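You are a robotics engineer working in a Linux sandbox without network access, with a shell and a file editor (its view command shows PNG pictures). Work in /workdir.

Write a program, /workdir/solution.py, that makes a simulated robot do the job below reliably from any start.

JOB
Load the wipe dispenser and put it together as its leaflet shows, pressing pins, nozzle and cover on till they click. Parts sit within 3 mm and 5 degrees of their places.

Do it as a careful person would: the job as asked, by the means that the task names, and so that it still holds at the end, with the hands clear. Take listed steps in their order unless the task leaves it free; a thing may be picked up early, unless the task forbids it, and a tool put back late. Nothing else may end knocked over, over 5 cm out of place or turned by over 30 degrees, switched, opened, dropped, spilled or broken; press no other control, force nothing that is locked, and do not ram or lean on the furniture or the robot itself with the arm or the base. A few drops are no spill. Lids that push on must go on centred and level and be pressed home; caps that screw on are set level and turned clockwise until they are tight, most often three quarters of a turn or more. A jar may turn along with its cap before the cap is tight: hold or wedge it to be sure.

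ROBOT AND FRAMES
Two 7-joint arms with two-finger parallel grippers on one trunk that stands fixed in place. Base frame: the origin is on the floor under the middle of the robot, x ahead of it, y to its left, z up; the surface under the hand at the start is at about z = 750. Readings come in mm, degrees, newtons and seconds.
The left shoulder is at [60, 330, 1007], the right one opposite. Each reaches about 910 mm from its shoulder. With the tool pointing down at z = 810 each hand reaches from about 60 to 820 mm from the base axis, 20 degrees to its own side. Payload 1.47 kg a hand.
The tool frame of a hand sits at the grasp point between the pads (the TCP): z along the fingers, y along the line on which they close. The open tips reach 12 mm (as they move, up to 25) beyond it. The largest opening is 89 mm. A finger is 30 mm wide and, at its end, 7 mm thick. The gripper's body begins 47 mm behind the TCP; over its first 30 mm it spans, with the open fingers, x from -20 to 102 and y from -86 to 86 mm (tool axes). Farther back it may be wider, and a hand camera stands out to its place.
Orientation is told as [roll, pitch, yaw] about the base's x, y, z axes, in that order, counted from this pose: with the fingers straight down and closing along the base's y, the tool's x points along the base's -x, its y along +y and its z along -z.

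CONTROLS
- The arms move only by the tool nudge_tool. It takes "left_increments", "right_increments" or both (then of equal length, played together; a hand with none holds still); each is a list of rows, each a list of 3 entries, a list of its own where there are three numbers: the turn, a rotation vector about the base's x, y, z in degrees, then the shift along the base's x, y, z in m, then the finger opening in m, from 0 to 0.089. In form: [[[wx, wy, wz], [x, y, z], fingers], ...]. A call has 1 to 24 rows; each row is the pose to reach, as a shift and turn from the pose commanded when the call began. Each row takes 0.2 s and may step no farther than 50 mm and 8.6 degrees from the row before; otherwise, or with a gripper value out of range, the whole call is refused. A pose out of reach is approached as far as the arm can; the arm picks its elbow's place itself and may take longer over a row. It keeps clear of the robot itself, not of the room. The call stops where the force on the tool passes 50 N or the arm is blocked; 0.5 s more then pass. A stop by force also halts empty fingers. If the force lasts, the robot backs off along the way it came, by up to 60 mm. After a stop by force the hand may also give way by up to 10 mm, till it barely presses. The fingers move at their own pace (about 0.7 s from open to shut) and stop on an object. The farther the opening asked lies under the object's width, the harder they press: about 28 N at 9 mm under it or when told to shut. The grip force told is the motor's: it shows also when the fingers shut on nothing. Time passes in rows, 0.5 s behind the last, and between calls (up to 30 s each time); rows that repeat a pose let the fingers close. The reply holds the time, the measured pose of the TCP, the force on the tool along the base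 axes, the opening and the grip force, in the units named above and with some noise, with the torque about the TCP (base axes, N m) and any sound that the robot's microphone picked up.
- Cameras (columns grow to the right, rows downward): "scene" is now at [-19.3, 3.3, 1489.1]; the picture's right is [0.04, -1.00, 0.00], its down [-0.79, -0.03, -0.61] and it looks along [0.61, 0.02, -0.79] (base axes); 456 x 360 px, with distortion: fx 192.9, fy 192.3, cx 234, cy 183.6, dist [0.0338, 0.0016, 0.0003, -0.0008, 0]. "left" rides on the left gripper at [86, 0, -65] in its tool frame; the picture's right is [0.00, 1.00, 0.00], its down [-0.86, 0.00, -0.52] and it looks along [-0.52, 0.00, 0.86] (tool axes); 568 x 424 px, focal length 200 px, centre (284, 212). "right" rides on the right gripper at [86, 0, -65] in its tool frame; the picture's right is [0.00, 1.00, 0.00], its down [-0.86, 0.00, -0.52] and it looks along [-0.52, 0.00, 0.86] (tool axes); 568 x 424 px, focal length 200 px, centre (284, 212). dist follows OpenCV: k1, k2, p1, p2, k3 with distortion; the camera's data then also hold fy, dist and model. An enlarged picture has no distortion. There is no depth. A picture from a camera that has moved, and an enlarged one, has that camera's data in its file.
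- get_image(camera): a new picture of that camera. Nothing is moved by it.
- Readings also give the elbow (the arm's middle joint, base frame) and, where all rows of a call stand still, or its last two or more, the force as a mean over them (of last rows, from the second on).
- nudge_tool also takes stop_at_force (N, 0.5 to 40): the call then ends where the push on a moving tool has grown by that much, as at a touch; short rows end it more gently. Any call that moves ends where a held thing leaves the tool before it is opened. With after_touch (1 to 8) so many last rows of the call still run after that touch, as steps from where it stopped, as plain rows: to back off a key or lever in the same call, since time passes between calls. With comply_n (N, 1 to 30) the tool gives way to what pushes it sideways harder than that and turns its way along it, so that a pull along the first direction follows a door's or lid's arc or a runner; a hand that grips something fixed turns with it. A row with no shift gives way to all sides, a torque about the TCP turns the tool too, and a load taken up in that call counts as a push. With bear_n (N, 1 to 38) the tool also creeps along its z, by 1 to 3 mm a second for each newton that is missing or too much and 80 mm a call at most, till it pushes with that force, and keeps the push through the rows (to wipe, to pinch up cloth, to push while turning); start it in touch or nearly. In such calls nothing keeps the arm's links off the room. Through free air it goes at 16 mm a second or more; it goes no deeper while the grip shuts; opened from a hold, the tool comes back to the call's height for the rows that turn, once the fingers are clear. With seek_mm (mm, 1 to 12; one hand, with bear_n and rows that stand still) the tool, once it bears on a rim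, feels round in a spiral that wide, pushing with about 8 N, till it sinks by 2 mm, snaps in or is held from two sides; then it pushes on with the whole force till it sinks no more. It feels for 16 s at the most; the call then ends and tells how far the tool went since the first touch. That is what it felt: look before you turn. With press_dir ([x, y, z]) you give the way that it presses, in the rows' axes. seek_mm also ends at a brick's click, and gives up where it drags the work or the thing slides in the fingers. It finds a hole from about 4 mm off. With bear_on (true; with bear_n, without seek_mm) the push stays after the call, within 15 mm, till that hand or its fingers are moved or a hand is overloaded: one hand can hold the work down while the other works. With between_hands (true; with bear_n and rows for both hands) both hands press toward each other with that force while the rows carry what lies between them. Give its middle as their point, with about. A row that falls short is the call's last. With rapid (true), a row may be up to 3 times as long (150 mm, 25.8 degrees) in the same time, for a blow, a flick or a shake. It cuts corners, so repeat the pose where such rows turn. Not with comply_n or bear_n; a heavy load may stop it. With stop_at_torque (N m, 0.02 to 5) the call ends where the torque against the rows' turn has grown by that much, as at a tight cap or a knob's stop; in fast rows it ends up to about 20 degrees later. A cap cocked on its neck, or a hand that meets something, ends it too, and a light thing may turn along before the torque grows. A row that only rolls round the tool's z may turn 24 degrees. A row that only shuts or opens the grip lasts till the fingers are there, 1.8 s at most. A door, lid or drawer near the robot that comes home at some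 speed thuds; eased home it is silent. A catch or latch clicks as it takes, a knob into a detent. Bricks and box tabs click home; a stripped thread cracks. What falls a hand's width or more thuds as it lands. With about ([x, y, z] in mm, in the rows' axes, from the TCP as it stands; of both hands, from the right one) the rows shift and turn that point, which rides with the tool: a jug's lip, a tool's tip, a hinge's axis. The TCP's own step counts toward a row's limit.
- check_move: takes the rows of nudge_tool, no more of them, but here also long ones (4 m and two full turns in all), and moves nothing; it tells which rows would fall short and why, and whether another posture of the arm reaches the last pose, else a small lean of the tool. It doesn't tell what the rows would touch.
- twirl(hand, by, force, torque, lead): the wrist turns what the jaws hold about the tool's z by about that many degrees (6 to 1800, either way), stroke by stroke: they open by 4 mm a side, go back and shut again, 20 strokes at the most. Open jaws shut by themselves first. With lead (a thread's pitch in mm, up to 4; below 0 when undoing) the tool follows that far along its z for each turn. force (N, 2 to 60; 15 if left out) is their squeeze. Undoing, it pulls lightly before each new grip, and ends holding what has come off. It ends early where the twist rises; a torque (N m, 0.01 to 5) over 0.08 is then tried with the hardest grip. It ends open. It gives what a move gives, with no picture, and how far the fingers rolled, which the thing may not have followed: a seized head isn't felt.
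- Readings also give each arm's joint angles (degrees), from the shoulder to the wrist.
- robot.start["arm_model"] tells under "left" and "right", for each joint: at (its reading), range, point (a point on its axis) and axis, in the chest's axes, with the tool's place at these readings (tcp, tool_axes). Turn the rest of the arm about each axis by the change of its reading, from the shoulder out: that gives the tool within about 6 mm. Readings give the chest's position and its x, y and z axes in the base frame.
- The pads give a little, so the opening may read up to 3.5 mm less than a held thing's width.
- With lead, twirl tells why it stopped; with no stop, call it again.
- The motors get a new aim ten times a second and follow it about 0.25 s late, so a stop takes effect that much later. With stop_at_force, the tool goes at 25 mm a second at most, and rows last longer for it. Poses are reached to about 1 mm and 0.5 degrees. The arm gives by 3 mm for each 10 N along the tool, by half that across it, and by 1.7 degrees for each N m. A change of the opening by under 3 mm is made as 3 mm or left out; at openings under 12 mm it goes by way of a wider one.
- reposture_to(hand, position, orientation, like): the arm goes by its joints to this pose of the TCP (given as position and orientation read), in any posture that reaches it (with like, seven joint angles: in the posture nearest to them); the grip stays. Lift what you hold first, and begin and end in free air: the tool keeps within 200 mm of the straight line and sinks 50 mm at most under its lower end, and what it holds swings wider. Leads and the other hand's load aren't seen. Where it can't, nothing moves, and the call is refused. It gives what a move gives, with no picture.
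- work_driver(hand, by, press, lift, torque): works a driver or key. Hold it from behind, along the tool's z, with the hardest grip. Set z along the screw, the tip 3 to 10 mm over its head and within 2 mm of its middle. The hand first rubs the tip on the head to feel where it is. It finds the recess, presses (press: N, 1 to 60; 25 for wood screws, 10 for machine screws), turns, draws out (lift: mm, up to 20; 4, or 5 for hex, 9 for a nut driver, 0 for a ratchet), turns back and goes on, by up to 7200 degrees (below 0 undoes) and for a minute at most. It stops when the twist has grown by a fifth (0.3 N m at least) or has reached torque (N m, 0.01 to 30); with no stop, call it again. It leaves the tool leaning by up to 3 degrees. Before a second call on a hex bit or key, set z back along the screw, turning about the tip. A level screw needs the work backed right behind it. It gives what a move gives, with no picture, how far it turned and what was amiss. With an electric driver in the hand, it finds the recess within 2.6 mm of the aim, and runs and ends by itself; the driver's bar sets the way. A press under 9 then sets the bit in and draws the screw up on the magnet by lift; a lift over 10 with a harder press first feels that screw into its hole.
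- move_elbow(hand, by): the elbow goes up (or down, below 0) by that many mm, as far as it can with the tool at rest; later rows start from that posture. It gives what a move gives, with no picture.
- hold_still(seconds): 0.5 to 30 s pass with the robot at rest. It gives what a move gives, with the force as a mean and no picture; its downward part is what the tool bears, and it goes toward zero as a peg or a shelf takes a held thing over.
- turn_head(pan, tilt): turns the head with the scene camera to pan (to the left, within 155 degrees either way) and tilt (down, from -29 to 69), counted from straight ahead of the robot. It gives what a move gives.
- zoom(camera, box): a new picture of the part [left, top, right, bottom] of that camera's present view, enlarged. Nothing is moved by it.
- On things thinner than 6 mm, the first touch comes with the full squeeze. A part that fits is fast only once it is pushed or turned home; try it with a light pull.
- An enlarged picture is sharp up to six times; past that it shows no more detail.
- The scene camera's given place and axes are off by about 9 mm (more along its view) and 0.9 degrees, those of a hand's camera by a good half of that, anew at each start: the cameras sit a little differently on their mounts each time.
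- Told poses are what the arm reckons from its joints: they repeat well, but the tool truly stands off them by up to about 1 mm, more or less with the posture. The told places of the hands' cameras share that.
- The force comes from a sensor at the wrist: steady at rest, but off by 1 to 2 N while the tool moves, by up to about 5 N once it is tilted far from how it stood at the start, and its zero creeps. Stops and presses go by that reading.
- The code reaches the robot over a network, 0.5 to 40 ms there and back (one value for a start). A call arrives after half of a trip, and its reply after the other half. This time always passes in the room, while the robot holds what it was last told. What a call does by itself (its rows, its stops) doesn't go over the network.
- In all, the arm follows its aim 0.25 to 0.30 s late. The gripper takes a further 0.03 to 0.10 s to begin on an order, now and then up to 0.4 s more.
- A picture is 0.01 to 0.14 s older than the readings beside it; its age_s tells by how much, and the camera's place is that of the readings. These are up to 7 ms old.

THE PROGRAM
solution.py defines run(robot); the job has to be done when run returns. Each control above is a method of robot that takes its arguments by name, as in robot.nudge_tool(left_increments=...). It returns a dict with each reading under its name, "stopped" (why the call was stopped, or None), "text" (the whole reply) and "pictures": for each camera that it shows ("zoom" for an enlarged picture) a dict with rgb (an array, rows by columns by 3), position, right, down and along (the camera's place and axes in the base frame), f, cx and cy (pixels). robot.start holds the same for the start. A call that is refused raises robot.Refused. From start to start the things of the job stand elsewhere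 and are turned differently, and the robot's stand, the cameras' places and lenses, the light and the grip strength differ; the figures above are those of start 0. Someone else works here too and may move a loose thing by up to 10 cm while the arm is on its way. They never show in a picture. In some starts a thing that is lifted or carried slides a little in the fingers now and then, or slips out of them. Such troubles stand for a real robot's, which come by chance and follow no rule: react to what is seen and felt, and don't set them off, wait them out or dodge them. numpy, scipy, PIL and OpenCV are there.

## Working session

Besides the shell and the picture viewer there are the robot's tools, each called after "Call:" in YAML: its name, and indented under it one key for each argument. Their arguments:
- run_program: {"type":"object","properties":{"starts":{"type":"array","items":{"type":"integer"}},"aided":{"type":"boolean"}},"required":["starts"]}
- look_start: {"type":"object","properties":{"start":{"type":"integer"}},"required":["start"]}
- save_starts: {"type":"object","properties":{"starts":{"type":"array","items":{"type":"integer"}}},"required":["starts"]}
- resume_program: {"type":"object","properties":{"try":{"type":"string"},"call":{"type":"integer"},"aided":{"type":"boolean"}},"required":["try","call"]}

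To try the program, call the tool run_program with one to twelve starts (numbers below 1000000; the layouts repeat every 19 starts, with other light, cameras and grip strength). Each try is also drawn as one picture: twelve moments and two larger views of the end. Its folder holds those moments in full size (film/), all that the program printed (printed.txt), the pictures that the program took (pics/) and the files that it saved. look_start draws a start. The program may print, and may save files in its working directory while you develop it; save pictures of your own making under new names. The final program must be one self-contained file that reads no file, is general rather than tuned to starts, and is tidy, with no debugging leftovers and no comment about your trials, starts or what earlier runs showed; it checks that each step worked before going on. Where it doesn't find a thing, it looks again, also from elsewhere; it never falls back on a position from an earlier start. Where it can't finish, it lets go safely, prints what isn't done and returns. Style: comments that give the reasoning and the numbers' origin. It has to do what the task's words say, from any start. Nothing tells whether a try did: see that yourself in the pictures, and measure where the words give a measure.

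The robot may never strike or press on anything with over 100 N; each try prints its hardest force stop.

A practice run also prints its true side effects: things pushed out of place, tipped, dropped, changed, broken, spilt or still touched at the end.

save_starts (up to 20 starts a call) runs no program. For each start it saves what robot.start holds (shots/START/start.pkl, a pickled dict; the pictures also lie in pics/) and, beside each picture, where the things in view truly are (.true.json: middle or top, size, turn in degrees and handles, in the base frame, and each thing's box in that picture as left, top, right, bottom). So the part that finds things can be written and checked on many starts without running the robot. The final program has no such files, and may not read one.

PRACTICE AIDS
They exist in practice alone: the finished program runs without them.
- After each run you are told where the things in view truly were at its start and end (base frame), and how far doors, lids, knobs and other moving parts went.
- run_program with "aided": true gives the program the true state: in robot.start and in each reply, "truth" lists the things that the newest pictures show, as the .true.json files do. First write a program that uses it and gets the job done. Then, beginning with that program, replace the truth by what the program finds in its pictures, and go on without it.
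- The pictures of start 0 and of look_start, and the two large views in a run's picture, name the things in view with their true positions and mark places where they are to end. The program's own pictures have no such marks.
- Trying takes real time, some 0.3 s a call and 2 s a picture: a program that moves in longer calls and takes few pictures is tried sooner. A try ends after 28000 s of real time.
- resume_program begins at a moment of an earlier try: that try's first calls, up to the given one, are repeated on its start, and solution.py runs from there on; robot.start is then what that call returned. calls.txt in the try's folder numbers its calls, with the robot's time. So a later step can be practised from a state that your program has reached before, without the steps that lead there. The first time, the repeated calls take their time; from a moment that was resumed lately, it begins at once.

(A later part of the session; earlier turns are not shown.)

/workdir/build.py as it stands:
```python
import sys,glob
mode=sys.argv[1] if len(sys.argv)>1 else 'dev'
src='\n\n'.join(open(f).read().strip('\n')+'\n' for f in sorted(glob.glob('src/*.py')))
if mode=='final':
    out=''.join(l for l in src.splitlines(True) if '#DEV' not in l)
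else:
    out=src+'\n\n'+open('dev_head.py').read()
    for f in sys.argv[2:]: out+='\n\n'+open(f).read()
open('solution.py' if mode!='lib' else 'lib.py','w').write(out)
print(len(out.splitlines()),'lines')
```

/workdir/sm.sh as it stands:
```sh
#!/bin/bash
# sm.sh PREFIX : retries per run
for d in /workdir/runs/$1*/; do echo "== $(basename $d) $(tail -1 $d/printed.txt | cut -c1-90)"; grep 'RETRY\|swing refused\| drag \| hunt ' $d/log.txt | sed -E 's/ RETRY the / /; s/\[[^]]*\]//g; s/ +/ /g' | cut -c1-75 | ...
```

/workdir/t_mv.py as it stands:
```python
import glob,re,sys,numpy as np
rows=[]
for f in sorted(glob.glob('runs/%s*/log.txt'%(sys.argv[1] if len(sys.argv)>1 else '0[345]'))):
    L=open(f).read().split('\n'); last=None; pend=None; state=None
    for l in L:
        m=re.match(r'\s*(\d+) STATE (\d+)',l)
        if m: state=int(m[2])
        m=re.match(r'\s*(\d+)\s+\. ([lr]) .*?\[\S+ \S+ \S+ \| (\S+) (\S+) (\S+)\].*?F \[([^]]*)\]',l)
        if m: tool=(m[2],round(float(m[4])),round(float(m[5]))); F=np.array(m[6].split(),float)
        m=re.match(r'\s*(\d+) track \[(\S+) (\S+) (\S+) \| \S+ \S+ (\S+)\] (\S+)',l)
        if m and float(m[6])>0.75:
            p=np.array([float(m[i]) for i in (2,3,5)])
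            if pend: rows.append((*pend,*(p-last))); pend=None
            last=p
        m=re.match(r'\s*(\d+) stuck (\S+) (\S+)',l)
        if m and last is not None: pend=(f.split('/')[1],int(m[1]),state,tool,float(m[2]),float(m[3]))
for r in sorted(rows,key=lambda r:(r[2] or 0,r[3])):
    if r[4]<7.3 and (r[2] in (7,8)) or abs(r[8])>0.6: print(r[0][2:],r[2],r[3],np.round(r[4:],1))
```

```bash
cd /workdir; ./sm.sh 062; python3 t_mv.py 062 | tail -20; grep -H 'passed 50\|over 50\|force.*50' runs/062*/log.txt | cut -c1-260
```

```text
== 062_start195 DONE
 217 lid is not where it was;
== 062_start196 DONE

== 062_start197 DONE

== 062_start198 DONE
 126 wipe refill slipped out of the fingers; 162 weight plate slipped out of the fingers; 202 side window slipped out of the fingers;
== 062_start199 DONE

== 062_start200 DONE

== 062_start201 DONE
 154 side window slipped out of the fingers; 340 side window is not where it was; 624 swing refused ;
== 062_start202 DONE
 87 swing refused ;
== 062_start203 DONE
 132 weight plate slipped out of the fingers; 150 weight plate slipped out of the fingers; 189 side window slipped out of the fingers; 205 side window slipped out of the fingers; 221 side window slipped out of the fingers; 237 swing refused ; 312 swing refused ; 381 swing refused ; 457 swing refused ; 458 corner pin slipped out of the fingers; 668 nozzle cover slipped out of the fingers;
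== 062_start204 DONE
 584 nozzle cover is not where it was;
== 062_start205 DONE
 117 wipe refill slipped out of the fingers; 564 nozzle cover slipped out of the fingers;
== 062_start207 DONE
 352 corner pin is not where it was; 415 drag corner pin ; 424 corner pin lies where the fingers do not fit;
2_start202 7 ('r', -46, 105) [ 6.7  6.4  0.4 -0.7  0. ]
2_start195 7 ('r', -45, 91) [ 5.9  6.4  0.2 -0.2 -0.1]
2_start196 7 ('r', -45, 106) [ 7.   4.6 -0.3  0.1 -0.2]
2_start204 7 ('r', -39, 135) [ 6.4  5.8  0.9  0.  -0.2]
2_start205 7 ('r', -38, 120) [ 6.8  5.2  0.  -0.6  0.2]
2_start197 7 ('r', -38, 121) [ 9.   3.7 -0.7 -1.6  0.7]
2_start200 7 ('r', -38, 121) [ 7.3  5.5  0.6 -1.3 -0.1]
2_start201 7 ('r', -36, 105) [ 6.2  5.2  0.7 -0.4  0.1]
2_start196 8 ('l', -46, 15) [ 7.   4.5  0.4 -0.1 -0.1]
2_start202 8 ('l', -39, 30) [ 6.7  5.7 -0.5  0.2  0.1]
2_start205 8 ('r', -46, 90) [ 6.6  3.4 -1.1  0.8 -0.3]
2_start198 8 ('r', -39, 105) [ 6.5  6.2 -0.3 -1.2 -0.1]
runs/062_start195/log.txt:  96      . l 22 {'stop_at_force': 3} [650.3 110.3 819.2 | 0.0 0.1 -89.9] F [ 0.3 -0.2 -1. ] w 52.8 6.7 q [23, 40, -3, 85, 2, 55, 109] 
runs/062_start195/log.txt:  97      . l 12 {'stop_at_force': 3} [650.4 110.2 798.1 | 0.0 0.1 -89.9] F [ 0.9 -0.1 -0.2] w 52.8 7.0 q [22, 42, -1, 85, 1, 53, 110] stopped in row 12 (left hand): the force on the tool changed by as much as was asked; the commanded
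runs/062_start195/log.txt: 118      . l 22 {'stop_at_force': 3} [650.1 110.2 821.0 | 0.1 0.2 -90.0] F [ 0.4  0.  -1. ] w 56.0 10.8 q [22, 40, -2, 85, 2, 55, 110] 
runs/062_start195/log.txt: 119      . l 7 {'stop_at_force': 3} [650.4 109.8 810.1 | 0.1 0.2 -90.0] F [ 0.5 -0.2  0.6] w 56.0 10.9 q [22, 41, -2, 85, 2, 54, 110] stopped in row 7 (left hand): the force on the tool changed by as much as was asked; the commanded 
runs/062_start195/log.txt: 140      . l 22 {'stop_at_force': 3} [650.7 110.4 825.7 | -0.1 -0.3 90.2] F [0.6 0.1 0.1] w 56.0 10.5 q [19, 40, 2, 84, -2, 56, -68] stopped in row 22 (left hand): the force on the tool changed by as much as was asked; the commanded 
runs/062_start195/log.txt: 161      . l 13 {'stop_at_force': 3} [650.1 109.9 845.6 | 0.0 -0.0 90.0] F [ 0.5 -0.1  0. ] w 24.0 28.3 q [19, 38, 2, 84, -2, 58, -68] stopped in row 13 (left hand): the force on the tool changed by as much as was asked; the commande
runs/062_start195/log.txt: 194      . l 7 {'stop_at_force': 4.0} [604.7 475.2 833.1 | 0.1 -0.4 179.9] F [ 0.7 -0.1 -0.5] w 20.0 0.2 q [-16, 27, 1, 104, -1, 50, -14] 
runs/062_start195/log.txt: 250      . r 7 {'stop_at_force': 4.0} [480.1 -28.3 790.5 | 0.2 45.0 89.8] F [ 0.  -0.4 -0.4] w 32.0 0.0 q [50, 49, -3, 78, -26, 89, 147] 
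runs/062_start195/log.txt: 390      . l 7 {'stop_at_force': 4.0} [539.9 -67.4 788.1 | -0.2 -0.1 29.4] F [ 0.   0.3 -0.4] w 22.8 0.1 q [39, 41, 1, 88, -1, 50, -111] 
runs/062_start195/log.txt: 397      . l 10 {'stop_at_force': 3.0} [520.7 -64.3 788.0 | -0.1 -0.1 89.9] F [ 0.3  0.4 -0.1] w 7.2 28.3 q [41, 38, -1, 93, 1, 48, -50] 
runs/062_start195/log.txt: 419      . l 6 {'stop_at_force': 3} [679.3 206.3 869.6 | -0.3 -45.4 -89.6] F [ 0.2 -0.1  0.8] w 16.0 27.4 q [-2, 40, -1, 85, 50, 69, 62] stopped in row 6 (left hand): the force on the tool changed by as much as was asked; the command
runs/062_start195/log.txt: 431      . r 10 {'stop_at_force': 3.0} [650.6 50.6 869.2 | 0.0 -29.9 90.1] F [-0.1 -0.3  0.9] w 0.0 22.2 q [25, 43, 1, 77, 34, 51, 96] stopped in row 9 (right hand): the force on the tool changed by as much as was asked; the commande
runs/062_start195/log.txt: 472      . r 10 {'stop_at_force': 3.0} [507.0 -50.4 788.8 | -0.1 -0.2 -0.3] F [ 0.1  0.2 -0.7] w 26.8 27.7 q [26, 25, 6, 115, -4, 40, -145] 
runs/062_start195/log.txt: 509      . r 10 {'stop_at_force': 3.0} [650.4 51.3 868.9 | 0.0 -29.8 90.3] F [-0.5 -0.2  0. ] w 0.0 21.6 q [25, 43, 1, 77, 34, 51, 96] stopped in row 8 (right hand): the force on the tool changed by as much as was asked; the commande
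runs/062_start195/log.txt: 556      . l 5 {'stop_at_force': 3} [650.5 110.9 879.8 | 0.3 -0.3 -89.7] F [0.5 0.5 0.1] w 37.6 27.8 q [21, 35, -1, 82, 1, 62, 110] 
runs/062_start195/log.txt: 562      . l 7 {'stop_at_force': 3.0} [650.3 110.5 884.4 | -0.2 0.2 -99.9] F [0.  0.7 0.8] w 0.0 21.9 q [21, 36, 0, 81, 0, 64, 101] stopped in row 7 (left hand): the force on the tool changed by as much as was asked; the commanded po
runs/062_start196/log.txt: 308      . l 7 {'stop_at_force': 4.0} [479.3 -260.5 790.5 | 0.1 45.0 59.8] F [ 0.6  0.1 -0.2] w 31.9 0.1 q [40, 59, 6, 66, 50, 55, -107] 
runs/062_start196/log.txt: 449      . r 7 {'stop_at_force': 4.0} [500.9 -196.3 788.5 | 0.1 0.0 -31.9] F [-0.1 -0.5  0.3] w 31.9 0.1 q [16, 15, 0, 130, 0, 34, -131] 
runs/062_start196/log.txt: 466      . r 7 {'stop_at_force': 4.0} [472.2 -217.9 789.6 | 0.2 53.3 90.3] F [-1.5 -0.2  0.3] w 32.5 0.1 q [39, 33, -4, 112, -40, 76, 150] 
runs/062_start196/log.txt: 514      . l 3  [571.8 34.6 875.3 | -1.2 -0.4 39.8] F [-0.8   0.17 23.91] w 0.0 22.7 q [28, 27, 2, 96, -1, 55, -110] stopped in row 3 (left hand): the force on the tool passed its limit at 50 N (the readings are from after the  heard
runs/062_start196/log.txt: 566      . r 7 {'stop_at_force': 4.0} [450.8 -357.0 803.0 | 0.1 0.1 46.8] F [-0.4 -0.1  0.2] w 34.1 0.1 q [-4, 3, 0, 145, 0, 33, 129] 
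runs/062_start197/log.txt:  69      . r 7 {'stop_at_force': 4.0} [463.4 -372.6 787.2 | 0.0 0.1 150.4] F [-0.3  0.2  0.8] w 43.3 0.0 q [-4, 7, -2, 142, 0, 30, 23] 
runs/062_start197/log.txt: 100      . l 12 {'stop_at_force': 3} [500.2 9.9 797.5 | -0.2 -0.2 89.9] F [ 0.3 -0.4  0.2] w 52.6 7.0 q [34, 27, 2, 111, -2, 42, -53] stopped in row 12 (left hand): the force on the tool changed by as much as was asked; the commanded
runs/062_start197/log.txt: 123      . r 22 {'stop_at_force': 3} [500.5 9.6 821.5 | -0.2 0.3 -89.9] F [-0.4  0.1  0.1] w 56.2 11.2 q [35, 26, 2, 107, -1, 47, -52] 
runs/062_start197/log.txt: 124      . r 7 {'stop_at_force': 3} [500.7 9.6 810.0 | -0.2 0.2 -89.9] F [-0.7  0.5  2. ] w 56.2 10.9 q [35, 28, 2, 107, -1, 45, -52] stopped in row 7 (right hand): the force on the tool changed by as much as was asked; the commanded
runs/062_start197/log.txt: 146      . l 21 {'stop_at_force': 3} [500.0 8.6 826.1 | -0.0 -0.3 90.2] F [ 0.1 -0.3  0.7] w 56.2 10.8 q [33, 24, 3, 109, -2, 47, -52] stopped in row 21 (left hand): the force on the tool changed by as much as was asked; the commande
runs/062_start197/log.txt: 169      . r 14 {'stop_at_force': 3} [501.5 9.5 845.9 | -0.3 0.4 -89.9] F [-0.5  0.6  0. ] w 24.2 28.0 q [35, 24, 3, 106, -1, 50, -52] stopped in row 14 (right hand): the force on the tool changed by as much as was asked; the command
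runs/062_start197/log.txt: 264      . l 22 {'stop_at_force': 8} [463.7 8.9 858.7 | 0.1 -0.0 90.1] F [-0.3  0.4 -0.2] w 3.9 25.6 q [34, 16, 5, 115, -2, 49, -50] 
runs/062_start197/log.txt: 265      . l 6 {'stop_at_force': 8} [463.8 9.0 846.8 | 0.0 -0.0 90.1] F [-0.2  0.1  0.2] w 3.9 26.2 q [34, 17, 5, 116, -2, 47, -50] 
runs/062_start197/log.txt: 288      . r 7 {'stop_at_force': 3} [501.5 9.4 865.0 | -0.1 0.2 -44.1] F [-0.4  0.   0.8] w 48.0 28.0 q [36, 23, 2, 104, -1, 53, -98] stopped in row 7 (right hand): the force on the tool changed by as much as was asked; the commanded
runs/062_start197/log.txt: 322      . l 10 {'stop_at_force': 3.0} [501.0 69.7 868.7 | 0.1 -29.8 -89.6] F [ 0.  -0.3  0.2] w 0.0 22.8 q [18, 10, 5, 126, 44, 40, 79] stopped in row 8 (left hand): the force on the tool changed by as much as was asked; the command
runs/062_start197/log.txt: 440      . r 10 {'stop_at_force': 3.0} [502.2 -52.3 868.5 | 0.1 -29.9 91.4] F [-0.7 -0.1  1.8] w 0.0 23.1 q [23, 12, 1, 124, 44, 41, 79] stopped in row 9 (right hand): the force on the tool changed by as much as was asked; the comman
runs/062_start197/log.txt: 498      . r 10 {'stop_at_force': 3.0} [502.6 -52.8 868.6 | 0.1 -30.1 91.6] F [-0.3 -0.1  1.2] w 0.0 22.6 q [24, 12, -1, 124, 45, 41, 78] stopped in row 8 (right hand): the force on the tool changed by as much as was asked; the comma
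runs/062_start197/log.txt: 502      . l 11 {'stop_at_force': 3.0} [470.2 82.3 885.6 | 0.1 0.0 -160.0] F [-0.4 -0.5  0.9] w 0.0 23.0 q [26, 7, 6, 122, -1, 50, 52] stopped in row 6 (left hand): the force on the tool changed by as much as was asked; the commanded
runs/062_start197/log.txt: 533      . r 7 {'stop_at_force': 4.0} [390.4 -168.0 795.8 | 0.1 -0.0 -21.7] F [-0.3  0.2  0.6] w 53.4 0.0 q [29, 0, -3, 150, 0, 30, -132] 
runs/062_start197/log.txt: 545      . r 5 {'stop_at_force': 3} [500.5 7.9 878.3 | 0.2 -0.1 -133.5] F [-0.3  0.6  0.9] w 37.4 28.0 q [36, 21, 2, 104, -1, 55, -8] 
runs/062_start197/log.txt: 552      . r 6 {'stop_at_force': 3.0} [501.0 8.0 884.7 | 0.1 0.1 -40.0] F [-0.4  0.4  1.3] w 0.0 22.8 q [36, 21, 2, 104, 0, 55, -102] stopped in row 6 (right hand): the force on the tool changed by as much as was asked; the commanded
runs/062_start197/log.txt: 580      . r 5 {'stop_at_force': 3} [500.7 7.7 893.9 | -0.3 0.3 -148.7] F [-0.3  0.4  0.9] w 17.9 28.3 q [34, 20, 3, 103, -1, 56, 7] 
runs/062_start197/log.txt: 587      . r 7 {'stop_at_force': 3.0} [501.4 8.1 901.6 | 0.0 -0.1 -100.0] F [-0.1 -0.1  1.9] w 0.0 22.4 q [35, 20, 2, 102, -1, 58, -42] stopped in row 7 (right hand): the force on the tool changed by as much as was asked; the command
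runs/062_start198/log.txt: 112      . l 22 {'stop_at_force': 3} [500.1 -40.5 820.4 | -0.2 0.2 89.9] F [-0.4  0.  -0.7] w 55.9 10.9 q [39, 30, 1, 102, -1, 48, -50] 
runs/062_start198/log.txt: 113      . l 7 {'stop_at_force': 3} [500.3 -40.5 809.4 | -0.2 0.2 89.9] F [-0.1 -0.2  0.2] w 55.9 10.8 q [39, 31, 1, 102, -1, 47, -50] stopped in row 7 (left hand): the force on the tool changed by as much as was asked; the commanded
runs/062_start198/log.txt: 148      . l 21 {'stop_at_force': 3} [499.7 -40.9 825.8 | 0.0 -0.0 89.7] F [-0.1  0.   0.8] w 55.9 10.6 q [39, 29, 2, 101, -1, 49, -50] stopped in row 21 (left hand): the force on the tool changed by as much as was asked; the command
runs/062_start198/log.txt: 188      . l 13 {'stop_at_force': 3} [499.6 -40.7 845.5 | -0.0 0.1 89.8] F [-0.2 -0.4 -0.1] w 23.9 28.1 q [39, 28, 1, 101, 0, 52, -50] stopped in row 13 (left hand): the force on the tool changed by as much as was asked; the commande
runs/062_start198/log.txt: 241      . r 7 {'stop_at_force': 4.0} [454.3 174.0 787.4 | 0.3 45.2 152.7] F [-0.2  0.5  0.1] w 70.7 0.0 q [68, 50, -3, 81, -50, 63, 122] 
runs/062_start198/log.txt: 267      . r 7 {'stop_at_force': 4.0} [550.6 -264.6 798.4 | -0.2 -0.4 -164.6] F [-0.2  0.2 -0.2] w 62.7 0.1 q [8, 19, -1, 122, 1, 39, -8] 
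runs/062_start198/log.txt: 278      . r 8 {'stop_at_force': 3} [500.6 -39.5 864.7 | -0.2 -0.1 -164.7] F [0.2 0.1 0.2] w 47.5 27.7 q [33, 18, 1, 112, 0, 50, 18] stopped in row 7 (right hand): the force on the tool changed by as much as was asked; the commanded 
runs/062_start198/log.txt: 571      . l 5 {'stop_at_force': 3} [500.5 -40.6 880.9 | 0.3 -0.1 -134.8] F [-0.5  0.3  2.6] w 38.0 27.9 q [41, 25, -1, 99, 1, 56, 85] 
runs/062_start198/log.txt: 615      . r 7 {'stop_at_force': 3.0} [500.2 -39.9 902.0 | -0.0 -0.2 -139.8] F [-0.4  0.2  0.3] w 0.0 21.8 q [32, 15, 1, 109, 0, 56, -6] stopped in row 6 (right hand): the force on the tool changed by as much as was asked; the comman
runs/062_start199/log.txt:  86      . l 22 {'stop_at_force': 3} [450.3 12.3 820.9 | 0.3 -10.2 90.0] F [ 0.  -0.1 -0.6] w 52.7 4.8 q [40, 22, 3, 112, -10, 53, -41] 
runs/062_start199/log.txt:  87      . l 12 {'stop_at_force': 3} [450.5 12.2 799.7 | 0.3 -10.2 90.0] F [ 0.2 -0.1  0. ] w 52.7 5.3 q [39, 24, 3, 113, -11, 50, -40] stopped in row 12 (left hand): the force on the tool changed by as much as was asked; the command
runs/062_start199/log.txt:  97      . l 7 {'stop_at_force': 4.0} [410.4 224.7 788.2 | 0.1 0.3 89.8] F [-0.3 -0.1  0.2] w 70.7 0.0 q [17, 1, -1, 150, 1, 29, -74] 
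runs/062_start199/log.txt: 108      . l 22 {'stop_at_force': 3} [450.3 9.7 820.8 | -0.1 0.3 -90.2] F [-0.3  0.  -0.6] w 56.0 8.0 q [41, 18, -2, 119, 0, 43, 129] 
runs/062_start199/log.txt: 109      . l 7 {'stop_at_force': 3} [450.4 9.4 810.3 | 0.0 0.3 -90.2] F [-0.6 -0.6  0.1] w 56.0 8.3 q [41, 20, -2, 120, 0, 41, 129] stopped in row 7 (left hand): the force on the tool changed by as much as was asked; the commanded po
runs/062_start199/log.txt: 130      . l 21 {'stop_at_force': 3} [450.2 10.4 826.5 | -0.2 0.1 90.0] F [-0.1 -0.2 -0.2] w 56.0 8.3 q [34, 17, 5, 120, -2, 43, -49] stopped in row 21 (left hand): the force on the tool changed by as much as was asked; the commanded
runs/062_start199/log.txt: 150      . l 13 {'stop_at_force': 3} [450.3 10.8 847.8 | -0.1 -10.1 90.3] F [ 0.2 -0.4 -0.1] w 23.9 27.9 q [40, 20, 2, 111, -10, 56, -41] stopped in row 13 (left hand): the force on the tool changed by as much as was asked; the comma
runs/062_start199/log.txt: 206      . r 7 {'stop_at_force': 4.0} [499.9 -215.3 798.9 | 0.1 0.1 150.2] F [-0.5  0.   0.4] w 64.1 0.1 q [15, 13, 0, 132, 0, 35, 45] 
runs/062_start199/log.txt: 217      . r 8 {'stop_at_force': 3} [450.0 10.6 864.8 | 0.1 0.2 150.2] F [-0.1  0.2  0. ] w 47.5 28.5 q [41, 16, 0, 114, 0, 50, 71] stopped in row 8 (right hand): the force on the tool changed by as much as was asked; the commanded p
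runs/062_start199/log.txt: 233      . l 7 {'stop_at_force': 4.0} [437.5 -156.4 788.1 | -0.1 -0.0 -177.5] F [-0.2 -0.2  0. ] w 32.0 0.1 q [51, 40, 1, 90, -1, 50, 55] 
runs/062_start199/log.txt: 240      . l 10 {'stop_at_force': 3.0} [482.6 -150.0 787.7 | 0.2 0.6 0.2] F [ 0.  -0.1  0.2] w 15.7 27.8 q [47, 45, 2, 81, -1, 54, -131] 
runs/062_start199/log.txt: 273      . l 10 {'stop_at_force': 3.0} [450.3 70.9 868.7 | -0.1 -30.0 -89.9] F [0.  0.1 0.2] w 0.0 22.8 q [27, 3, -2, 136, 48, 38, 78] stopped in row 8 (left hand): the force on the tool changed by as much as was asked; the commanded
runs/062_start199/log.txt: 312      . r 10 {'stop_at_force': 3.0} [326.3 -226.5 789.2 | 0.0 0.3 -150.1] F [ 0.  -0.1  0.6] w 15.7 28.1 q [21, -14, 0, 166, 0, 27, -9] 
runs/062_start199/log.txt: 324      . l 7 {'stop_at_force': 4.0} [340.2 -218.7 789.5 | -0.3 53.3 29.7] F [-0.3  0.2 -0.1] w 32.0 0.2 q [43, 53, 5, 79, 50, 73, -130] 
< truncated lines 100-110 >
...xt: 326      . l 10 {'stop_at_force': 3.0} [500.6 71.0 868.2 | -0.1 -29.9 -89.7] F [0.7 0.5 0.6] w 0.0 22.4 q [22, 10, 0, 126, 45, 40, 78] stopped in row 9 (left hand): the force on the tool changed by as much as was asked; the commanded
runs/062_start200/log.txt: 402      . r 10 {'stop_at_force': 3.0} [500.7 -50.2 869.6 | 0.0 -30.0 90.5] F [-0.7  0.7  1.2] w 0.0 20.2 q [23, 12, 2, 125, 45, 40, 80] stopped in row 8 (right hand): the force on the tool changed by as much as was asked; the comman
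runs/062_start200/log.txt: 442      . r 10 {'stop_at_force': 3.0} [356.2 -238.0 790.2 | 0.1 -9.6 -150.3] F [-0.2  0.  -0.6] w 7.3 27.7 q [17, -3, 1, 153, -3, 40, -9] 
runs/062_start200/log.txt: 477      . r 10 {'stop_at_force': 3.0} [500.5 -50.1 869.5 | 0.1 -29.8 90.3] F [-0.6  0.7  1.2] w 0.0 22.6 q [24, 12, 1, 125, 45, 40, 80] stopped in row 8 (right hand): the force on the tool changed by as much as was asked; the comman
runs/062_start200/log.txt: 481      . l 9 {'stop_at_force': 3.0} [471.5 84.5 882.3 | -0.3 -0.0 40.0] F [ 0.6 -0.1  0.2] w 0.0 23.3 q [25, 8, 6, 123, -1, 50, -109] stopped in row 7 (left hand): the force on the tool changed by as much as was asked; the commande
runs/062_start200/log.txt: 526      . l 7 {'stop_at_force': 3.0} [500.7 9.3 884.5 | -0.1 0.1 39.8] F [ 0.6 -0.1  0.6] w 0.0 22.8 q [33, 19, 3, 106, -1, 54, -103] stopped in row 7 (left hand): the force on the tool changed by as much as was asked; the commanded
runs/062_start200/log.txt: 560      . r 6 {'stop_at_force': 3} [500.4 11.3 895.5 | -0.1 -0.6 -149.5] F [ 0.1  0.  -0.3] w 17.7 28.0 q [37, 21, 1, 102, 0, 58, 8] 
runs/062_start200/log.txt: 567      . r 7 {'stop_at_force': 3.0} [500.1 11.3 902.9 | 0.1 0.1 -40.2] F [0.  0.  0.5] w 0.0 22.8 q [36, 20, 2, 102, -1, 58, -102] stopped in row 7 (right hand): the force on the tool changed by as much as was asked; the commanded 
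runs/062_start201/log.txt:  77      . l 12 {'stop_at_force': 3} [600.3 59.8 797.8 | 0.3 -0.0 89.8] F [-0.1 -0.2  0.4] w 52.4 6.2 q [24, 37, 3, 94, -2, 50, -62] stopped in row 12 (left hand): the force on the tool changed by as much as was asked; the commanded 
runs/062_start201/log.txt:  99      . l 7 {'stop_at_force': 3} [600.6 60.3 809.9 | -0.1 0.2 90.2] F [ 0.1 -0.4  0.8] w 56.0 11.1 q [24, 36, 3, 94, -2, 50, -62] stopped in row 7 (left hand): the force on the tool changed by as much as was asked; the commanded p
runs/062_start201/log.txt: 333      . l 10 {'stop_at_force': 3.0} [450.2 164.7 862.7 | 0.4 46.2 89.8] F [-0.3 -0.5  0. ] w 54.7 27.8 q [10, 3, -6, 140, 62, 55, -132] 
runs/062_start201/log.txt: 432      . l 10 {'stop_at_force': 3.0} [599.3 120.5 868.6 | 0.1 -29.8 -90.1] F [-0.2 -0.1  0.6] w 0.0 22.3 q [12, 24, 0, 107, 39, 50, 76] stopped in row 8 (left hand): the force on the tool changed by as much as was asked; the comman
runs/062_start201/log.txt: 468      . l 7 {'stop_at_force': 4.0} [509.5 -58.8 790.2 | -0.0 45.0 -170.9] F [ 0.1 -0.2  0.7] w 31.9 0.1 q [52, 32, -3, 113, -78, 37, 126] 
runs/062_start201/log.txt: 492      . l 10 {'stop_at_force': 3.0} [599.8 120.0 868.6 | -0.2 -30.1 -89.7] F [-0.1 -0.4  0.4] w 0.0 22.2 q [12, 24, 1, 107, 39, 50, 77] stopped in row 8 (left hand): the force on the tool changed by as much as was asked; the comma
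runs/062_start202/log.txt:  83      . r 7 {'stop_at_force': 4.0} [387.5 -70.2 789.2 | 0.2 53.0 143.2] F [ 0.   0.2 -0.5] w 32.0 0.0 q [65, 20, -4, 134, -64, 60, 150] 
runs/062_start202/log.txt: 102      . l 7 {'stop_at_force': 4.0} [660.4 224.4 793.0 | -0.2 -0.5 -90.0] F [ 0.2 -0.3 -0.2] w 72.9 0.1 q [10, 38, 0, 92, 1, 50, 99] 
runs/062_start202/log.txt: 339      . l 6 {'stop_at_force': 3} [553.0 -75.4 870.7 | 0.0 -38.8 29.6] F [ 0.3 -1.1 -0.2] w 16.1 28.0 q [50, 35, 1, 92, -48, 57, -72] stopped in row 6 (left hand): the force on the tool changed by as much as was asked; the commande
runs/062_start202/log.txt: 392      . r 10 {'stop_at_force': 3.0} [633.1 -226.9 787.7 | 0.2 0.5 150.3] F [0.2 0.3 0.3] w 15.6 28.0 q [10, 34, 1, 101, -1, 45, 41] 
runs/062_start202/log.txt: 402      . r 7 {'stop_at_force': 4.0} [621.2 -218.4 790.2 | 0.0 45.2 150.3] F [-0.1  0.3 -0.2] w 32.4 0.0 q [22, 27, -4, 120, -91, 30, 130] 
runs/062_start202/log.txt: 414      . r 6 {'stop_at_force': 3} [634.4 64.9 870.1 | 0.3 -45.6 104.7] F [-0.3  0.7  0.5] w 16.1 28.1 q [20, 48, 2, 72, 50, 64, 73] stopped in row 6 (right hand): the force on the tool changed by as much as was asked; the commanded
runs/062_start202/log.txt: 477      . r 7 {'stop_at_force': 4.0} [468.0 -167.8 789.1 | 0.0 53.0 89.9] F [ 0.  -0.2  0.5] w 32.4 0.1 q [45, 36, -5, 105, -36, 80, 150] 
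runs/062_start202/log.txt: 489      . r 6 {'stop_at_force': 3} [551.5 90.4 870.5 | 0.1 -39.0 -15.1] F [ 0.1  0.7 -0.1] w 16.1 27.8 q [50, 31, -1, 99, -53, 44, -79] stopped in row 6 (right hand): the force on the tool changed by as much as was asked; the comman
runs/062_start202/log.txt: 533      . l 7 {'stop_at_force': 4.0} [489.8 -111.7 796.0 | 0.1 -0.2 50.2] F [ 0.3 -0.4 -0.2] w 54.1 0.0 q [44, 39, 2, 90, -2, 51, -83] 
runs/062_start203/log.txt:  99      . l 7 {'stop_at_force': 3} [650.1 9.4 809.3 | 0.3 -0.0 -90.1] F [ 0.2 -0.3  0.4] w 55.9 10.7 q [29, 50, -1, 69, 1, 60, 118] stopped in row 7 (left hand): the force on the tool changed by as much as was asked; the commanded p
runs/062_start203/log.txt: 177      . l 13 {'stop_at_force': 3} [650.0 9.1 845.2 | -0.2 0.2 -89.8] F [ 0.  -0.1 -0.5] w 24.0 27.9 q [29, 48, 0, 66, 0, 66, 119] stopped in row 13 (left hand): the force on the tool changed by as much as was asked; the commanded 
runs/062_start203/log.txt: 296      . r 7 {'stop_at_force': 3} [650.9 8.9 864.4 | 0.1 -0.1 104.8] F [0.4 0.2 0.1] w 47.6 27.9 q [31, 50, -2, 61, 2, 70, 104] stopped in row 7 (right hand): the force on the tool changed by as much as was asked; the commanded pos
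runs/062_start203/log.txt: 337      . l 10 {'stop_at_force': 3.0} [650.7 70.1 863.0 | 30.0 0.1 179.6] F [-0.4 -0.9  0.9] w 0.0 22.8 q [15, 35, 1, 90, 37, 52, -7] stopped in row 10 (left hand): the force on the tool changed by as much as was asked; the commande
runs/062_start203/log.txt: 516      . r 10 {'stop_at_force': 3.0} [650.6 -50.9 862.4 | -30.0 -0.1 179.9] F [1.4 0.7 0.2] w 0.0 20.5 q [16, 36, 2, 89, 36, 51, -5] stopped in row 10 (right hand): the force on the tool changed by as much as was asked; the command
runs/062_start203/log.txt: 596      . r 10 {'stop_at_force': 3.0} [650.2 -50.4 862.3 | -30.0 -0.1 -179.8] F [1.2 0.7 0.3] w 0.0 20.4 q [16, 36, 1, 89, 37, 52, -5] stopped in row 10 (right hand): the force on the tool changed by as much as was asked; the comman
runs/062_start203/log.txt: 639      . l 5 {'stop_at_force': 3} [650.0 9.1 878.7 | 0.1 -0.5 29.9] F [-0.4 -0.5  0. ] w 37.6 27.8 q [28, 46, 0, 65, -1, 69, -121] 
runs/062_start203/log.txt: 646      . l 7 {'stop_at_force': 3.0} [650.6 9.1 884.5 | 0.0 -0.0 -80.2] F [-0.6 -0.6  0.5] w 0.0 21.9 q [30, 46, -3, 63, 2, 71, 127] stopped in row 7 (left hand): the force on the tool changed by as much as was asked; the commanded 
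runs/062_start203/log.txt: 679      . r 7 {'stop_at_force': 4.0} [655.5 -206.7 802.0 | 0.1 -0.1 -84.9] F [ 1.9 -0.1 -0.2] w 34.0 0.1 q [10, 37, 2, 93, -2, 50, -82] 
runs/062_start203/log.txt: 692      . r 6 {'stop_at_force': 3} [650.2 7.9 893.0 | -0.0 0.3 74.8] F [ 1.7  0.1 -0.3] w 17.7 27.9 q [30, 48, -1, 58, 1, 74, 135] 
runs/062_start203/log.txt: 698      . r 7 {'stop_at_force': 3.0} [650.1 7.9 900.5 | -0.1 0.1 99.9] F [ 1.7 -0.3  0.1] w 0.0 22.3 q [29, 48, 2, 58, -2, 74, 111] stopped in row 7 (right hand): the force on the tool changed by as much as was asked; the commanded 
runs/062_start204/log.txt:  89      . l 22 {'stop_at_force': 3} [500.3 -39.7 819.5 | -0.1 -0.3 90.1] F [-0.3  0.1 -0.4] w 52.7 6.5 q [39, 30, 1, 102, -1, 49, -49] 
runs/062_start204/log.txt: 112      . l 22 {'stop_at_force': 3} [499.7 -39.8 821.8 | 0.0 0.4 90.0] F [-0.2  0.3 -0.3] w 56.1 10.9 q [39, 29, 1, 102, 0, 48, -50] 
runs/062_start204/log.txt: 113      . l 7 {'stop_at_force': 3} [500.2 -39.8 810.7 | 0.0 0.3 90.0] F [-0.2  0.3  0.7] w 56.1 10.7 q [39, 30, 1, 102, 0, 47, -50] stopped in row 7 (left hand): the force on the tool changed by as much as was asked; the commanded p
runs/062_start204/log.txt: 208      . l 9 {'stop_at_force': 3} [463.4 -40.1 846.8 | 0.2 0.1 90.1] F [-0.5  0.1  0. ] w 4.1 25.2 q [39, 23, 4, 108, -2, 50, -46] 
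runs/062_start204/log.txt: 231      . r 7 {'stop_at_force': 3} [500.2 -39.7 864.9 | -0.1 -0.1 149.8] F [-0.2 -0.2 -0.4] w 47.6 27.6 q [34, 18, 0, 112, 0, 50, 63] stopped in row 7 (right hand): the force on the tool changed by as much as was asked; the commande
runs/062_start204/log.txt: 285      . l 10 {'stop_at_force': 3.0} [500.1 20.8 868.5 | -0.2 -29.9 -89.7] F [ 0.3  0.7 -1.1] w 0.0 22.5 q [26, 14, 2, 122, 45, 38, 84] stopped in row 9 (left hand): the force on the tool changed by as much as was asked; the comman
runs/062_start204/log.txt: 306      . r 3  [528.2 -114.5 874.9 | -0.5 0.9 -179.7] F [-1.55  1.25 27.78] w 0.0 22.6 q [24, 14, 1, 116, 0, 49, 24] stopped in row 3 (right hand): the force on the tool passed its limit at 50 N (the readings are from after the hear
runs/062_start204/log.txt: 361      . l 10 {'stop_at_force': 3.0} [500.2 21.2 868.6 | 0.0 -30.1 -90.0] F [ 0.2  0.7 -1.7] w 0.0 22.8 q [27, 14, 1, 122, 46, 38, 83] stopped in row 8 (left hand): the force on the tool changed by as much as was asked; the command
runs/062_start204/log.txt: 365      . r 11 {'stop_at_force': 3.0} [471.4 -114.9 884.9 | 0.0 -0.1 -179.9] F [-0.4  0.1  0.4] w 0.0 19.9 q [23, 5, 4, 126, 0, 50, 28] stopped in row 7 (right hand): the force on the tool changed by as much as was asked; the comman
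runs/062_start204/log.txt: 402      . l 10 {'stop_at_force': 3.0} [370.0 -79.6 788.3 | 0.2 -0.0 -150.5] F [-0.5  0.1  0.1] w 27.2 28.3 q [54, 23, -1, 118, 1, 38, 82] 
runs/062_start204/log.txt: 438      . r 10 {'stop_at_force': 3.0} [500.5 -100.2 865.5 | -28.6 -10.1 162.3] F [0.1 0.4 0.8] w 0.0 22.4 q [14, 9, 4, 128, 44, 42, 5] stopped in row 10 (right hand): the force on the tool changed by as much as was asked; the comman
runs/062_start204/log.txt: 514      . r 10 {'stop_at_force': 3.0} [500.0 -100.0 865.3 | -28.4 -9.7 162.4] F [0.1 0.4 0.8] w 0.0 22.4 q [13, 9, 6, 128, 44, 41, 5] stopped in row 10 (right hand): the force on the tool changed by as much as was asked; the command
runs/062_start204/log.txt: 560      . r 5 {'stop_at_force': 3} [500.5 -40.1 879.7 | -0.1 0.7 -29.9] F [0.5 0.  0.9] w 36.7 27.9 q [32, 16, 1, 111, 0, 53, -117] 
runs/062_start204/log.txt: 615      . r 7 {'stop_at_force': 3.0} [500.3 -40.1 901.5 | -0.2 -0.1 -179.9] F [0.2 0.1 1.1] w 0.0 23.1 q [33, 15, 0, 110, 0, 56, 33] stopped in row 7 (right hand): the force on the tool changed by as much as was asked; the commanded
runs/062_start205/log.txt: 100      . r 22 {'stop_at_force': 3} [550.5 -41.2 821.9 | -0.2 -0.1 -89.8] F [ 0.3 -0.2 -0.4] w 55.9 8.4 q [29, 29, 2, 103, -1, 48, -59] 
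runs/062_start205/log.txt: 164      . l 13 {'stop_at_force': 3} [550.3 -41.2 846.2 | 0.3 -0.1 89.9] F [-0.1 -0.2  0.3] w 24.0 27.9 q [34, 35, 4, 88, -2, 57, -52] stopped in row 13 (left hand): the force on the tool changed by as much as was asked; the commande
runs/062_start205/log.txt: 174      . l 7 {'stop_at_force': 4.0} [505.7 324.2 833.8 | 0.0 -1.2 179.7] F [ 0.  -0.2 -0.1] w 20.4 0.0 q [5, 8, -4, 131, 1, 42, 0] 
runs/062_start205/log.txt: 199      . l 7 {'stop_at_force': 4.0} [505.6 284.5 834.2 | 0.0 -0.7 179.5] F [0. 0. 0.] w 20.1 0.1 q [9, 8, -3, 131, 1, 42, 5] 
runs/062_start205/log.txt: 211      . l 22 {'stop_at_force': 3} [513.1 -41.0 865.7 | 0.1 -0.0 90.1] F [ 0.1 -0.3 -0.3] w 4.1 25.6 q [38, 28, 1, 96, -1, 56, -50] 
runs/062_start205/log.txt: 212      . l 9 {'stop_at_force': 3} [513.0 -40.9 847.6 | 0.1 -0.0 90.1] F [-0.1 -0.1 -0.2] w 4.1 25.2 q [38, 29, 2, 98, -1, 53, -50] 
runs/062_start205/log.txt: 378      . r 7 {'stop_at_force': 4.0} [508.5 -419.6 790.0 | 0.3 0.0 170.6] F [0.  0.  0.5] w 32.0 0.1 q [-2, 15, -9, 131, 4, 34, -4] 
runs/062_start205/log.txt: 385      . r 10 {'stop_at_force': 3.0} [423.1 -274.1 789.8 | 0.0 0.7 -120.0] F [-0.1  0.   0.3] w 15.6 27.8 q [9, 1, 0, 150, 1, 28, -52] 
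runs/062_start205/log.txt: 397      . l 7 {'stop_at_force': 4.0} [427.5 -260.4 791.5 | 0.0 44.9 59.6] F [ 0.2 -0.5  0.1] w 32.0 0.0 q [45, 51, 4, 80, 56, 50, -111] 
runs/062_start205/log.txt: 453      . l 7 {'stop_at_force': 4.0} [530.3 -173.2 788.9 | 0.0 0.1 50.0] F [0.3 0.4 0. ] w 32.0 0.0 q [46, 56, 2, 61, -2, 62, -82] 
runs/062_start205/log.txt: 593      . r 7 {'stop_at_force': 3.0} [550.8 -41.2 902.7 | 0.0 -0.1 -40.2] F [ 0.  -0.3  0.8] w 0.0 22.2 q [26, 22, 5, 98, -2, 59, -108] stopped in row 7 (right hand): the force on the tool changed by as much as was asked; the comman
runs/062_start207/log.txt:  79      . l 22 {'stop_at_force': 3} [550.2 10.0 819.1 | -0.1 -0.0 -90.1] F [ 0.   0.  -0.3] w 53.3 5.6 q [35, 32, -2, 99, 2, 50, 122] 
runs/062_start207/log.txt: 104      . r 7 {'stop_at_force': 3} [549.0 11.5 810.9 | -0.4 -0.0 -89.9] F [ 0.4 -0.4  1. ] w 56.0 7.8 q [34, 35, 2, 95, -1, 50, -55] stopped in row 7 (right hand): the force on the tool changed by as much as was asked; the commanded
runs/062_start207/log.txt: 127      . l 21 {'stop_at_force': 3} [550.6 9.7 826.8 | -0.1 0.2 89.6] F [0.2 0.  0.5] w 56.0 6.6 q [32, 31, 2, 99, -1, 50, -57] stopped in row 21 (left hand): the force on the tool changed by as much as was asked; the commanded pose
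runs/062_start207/log.txt: 148      . l 13 {'stop_at_force': 3} [550.6 9.7 850.2 | 0.1 0.1 89.9] F [-0.1 -0.5  0. ] w 23.9 27.3 q [31, 29, 2, 97, -1, 54, -56] stopped in row 13 (left hand): the force on the tool changed by as much as was asked; the commanded p
runs/062_start207/log.txt: 158      . l 7 {'stop_at_force': 4.0} [505.8 337.6 833.5 | 1.9 -0.6 179.4] F [ 0.  -0.3 -0.2] w 19.6 0.0 q [-2, 8, 0, 132, 3, 41, -4] 
runs/062_start207/log.txt: 180      . l 7 {'stop_at_force': 4.0} [505.0 376.8 833.6 | -1.8 0.2 -179.7] F [ 0.  -0.2  0. ] w 20.0 0.1 q [0, 7, -5, 132, -2, 40, -4] 
runs/062_start207/log.txt: 239      . r 6 {'stop_at_force': 3} [583.3 -84.1 870.9 | 0.4 -45.2 105.3] F [ 0.2 -0.7  0.4] w 15.7 27.8 q [10, 31, 0, 98, 50, 67, 57] stopped in row 6 (right hand): the force on the tool changed by as much as was asked; the commande
runs/062_start207/log.txt: 312      . r 6 {'stop_at_force': 3} [520.2 -83.8 871.3 | 0.1 -45.2 90.1] F [ 1.  -0.4 -1. ] w 15.7 27.8 q [11, 14, 3, 124, 63, 50, 58] stopped in row 6 (right hand): the force on the tool changed by as much as was asked; the commande
runs/062_start207/log.txt: 422      . r 20 {'stop_at_force': 2} [650.1 1.4 801.3 | -0.1 -0.0 -20.1] F [ 0.5 -0.2  0.6] w 0.0 22.2 q [28, 52, 2, 66, -2, 61, -130] stopped in row 17 (right hand): the force on the tool changed by as much as was asked; the command
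runs/062_start207/log.txt: 548      . r 7 {'stop_at_force': 4.0} [423.5 -304.3 803.3 | 0.0 0.1 175.1] F [ 0.4  0.1 -0.3] w 34.0 0.1 q [4, -2, 0, 150, 0, 31, 9] 
```

```bash
cd /workdir && python3 build.py final && wc -l solution.py && awk 'length>120' solution.py | wc -l && grep -n -i -E "DEV|debug|trial|start [0-9]|run [0-9]|earlier|TODO|pickle|open\(" solution.py | head -30; python3 -m pyflakes solution.py 2>&1 | head
```

```text
2187 lines
2187 solution.py
0
1751:        self.todo = list(STEPS)
1759:        wanted = [shape for shape, _ in self.todo]
1763:        self.eyes.survey(wanted, self.todo[0])
1767:    def sight(self, arm, part, earlier=()):
1768:        """Measures a loose part anew in an enlarged shot, together with earlier ones."""
1770:        shot = arm.look(around(shape, T, 6 if earlier else 14))
1775:        if earlier:  # two views tell the height as well
1777:            T, share = fit(shape, T, [shot, *earlier], slack, others, 2, axes=axes)
2082:        shape, seat = self.todo[0]
2111:        self.todo.pop(0)
2162:            self.lay_down(arm, self.scene.case.pose @ self.todo[0][1])
2179:        while job.todo:
2183:        print(f'Stopped: {trouble}. Not done:', ', '.join(shape.name for shape, _ in job.todo))
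python3.13: No module named pyflakes
```

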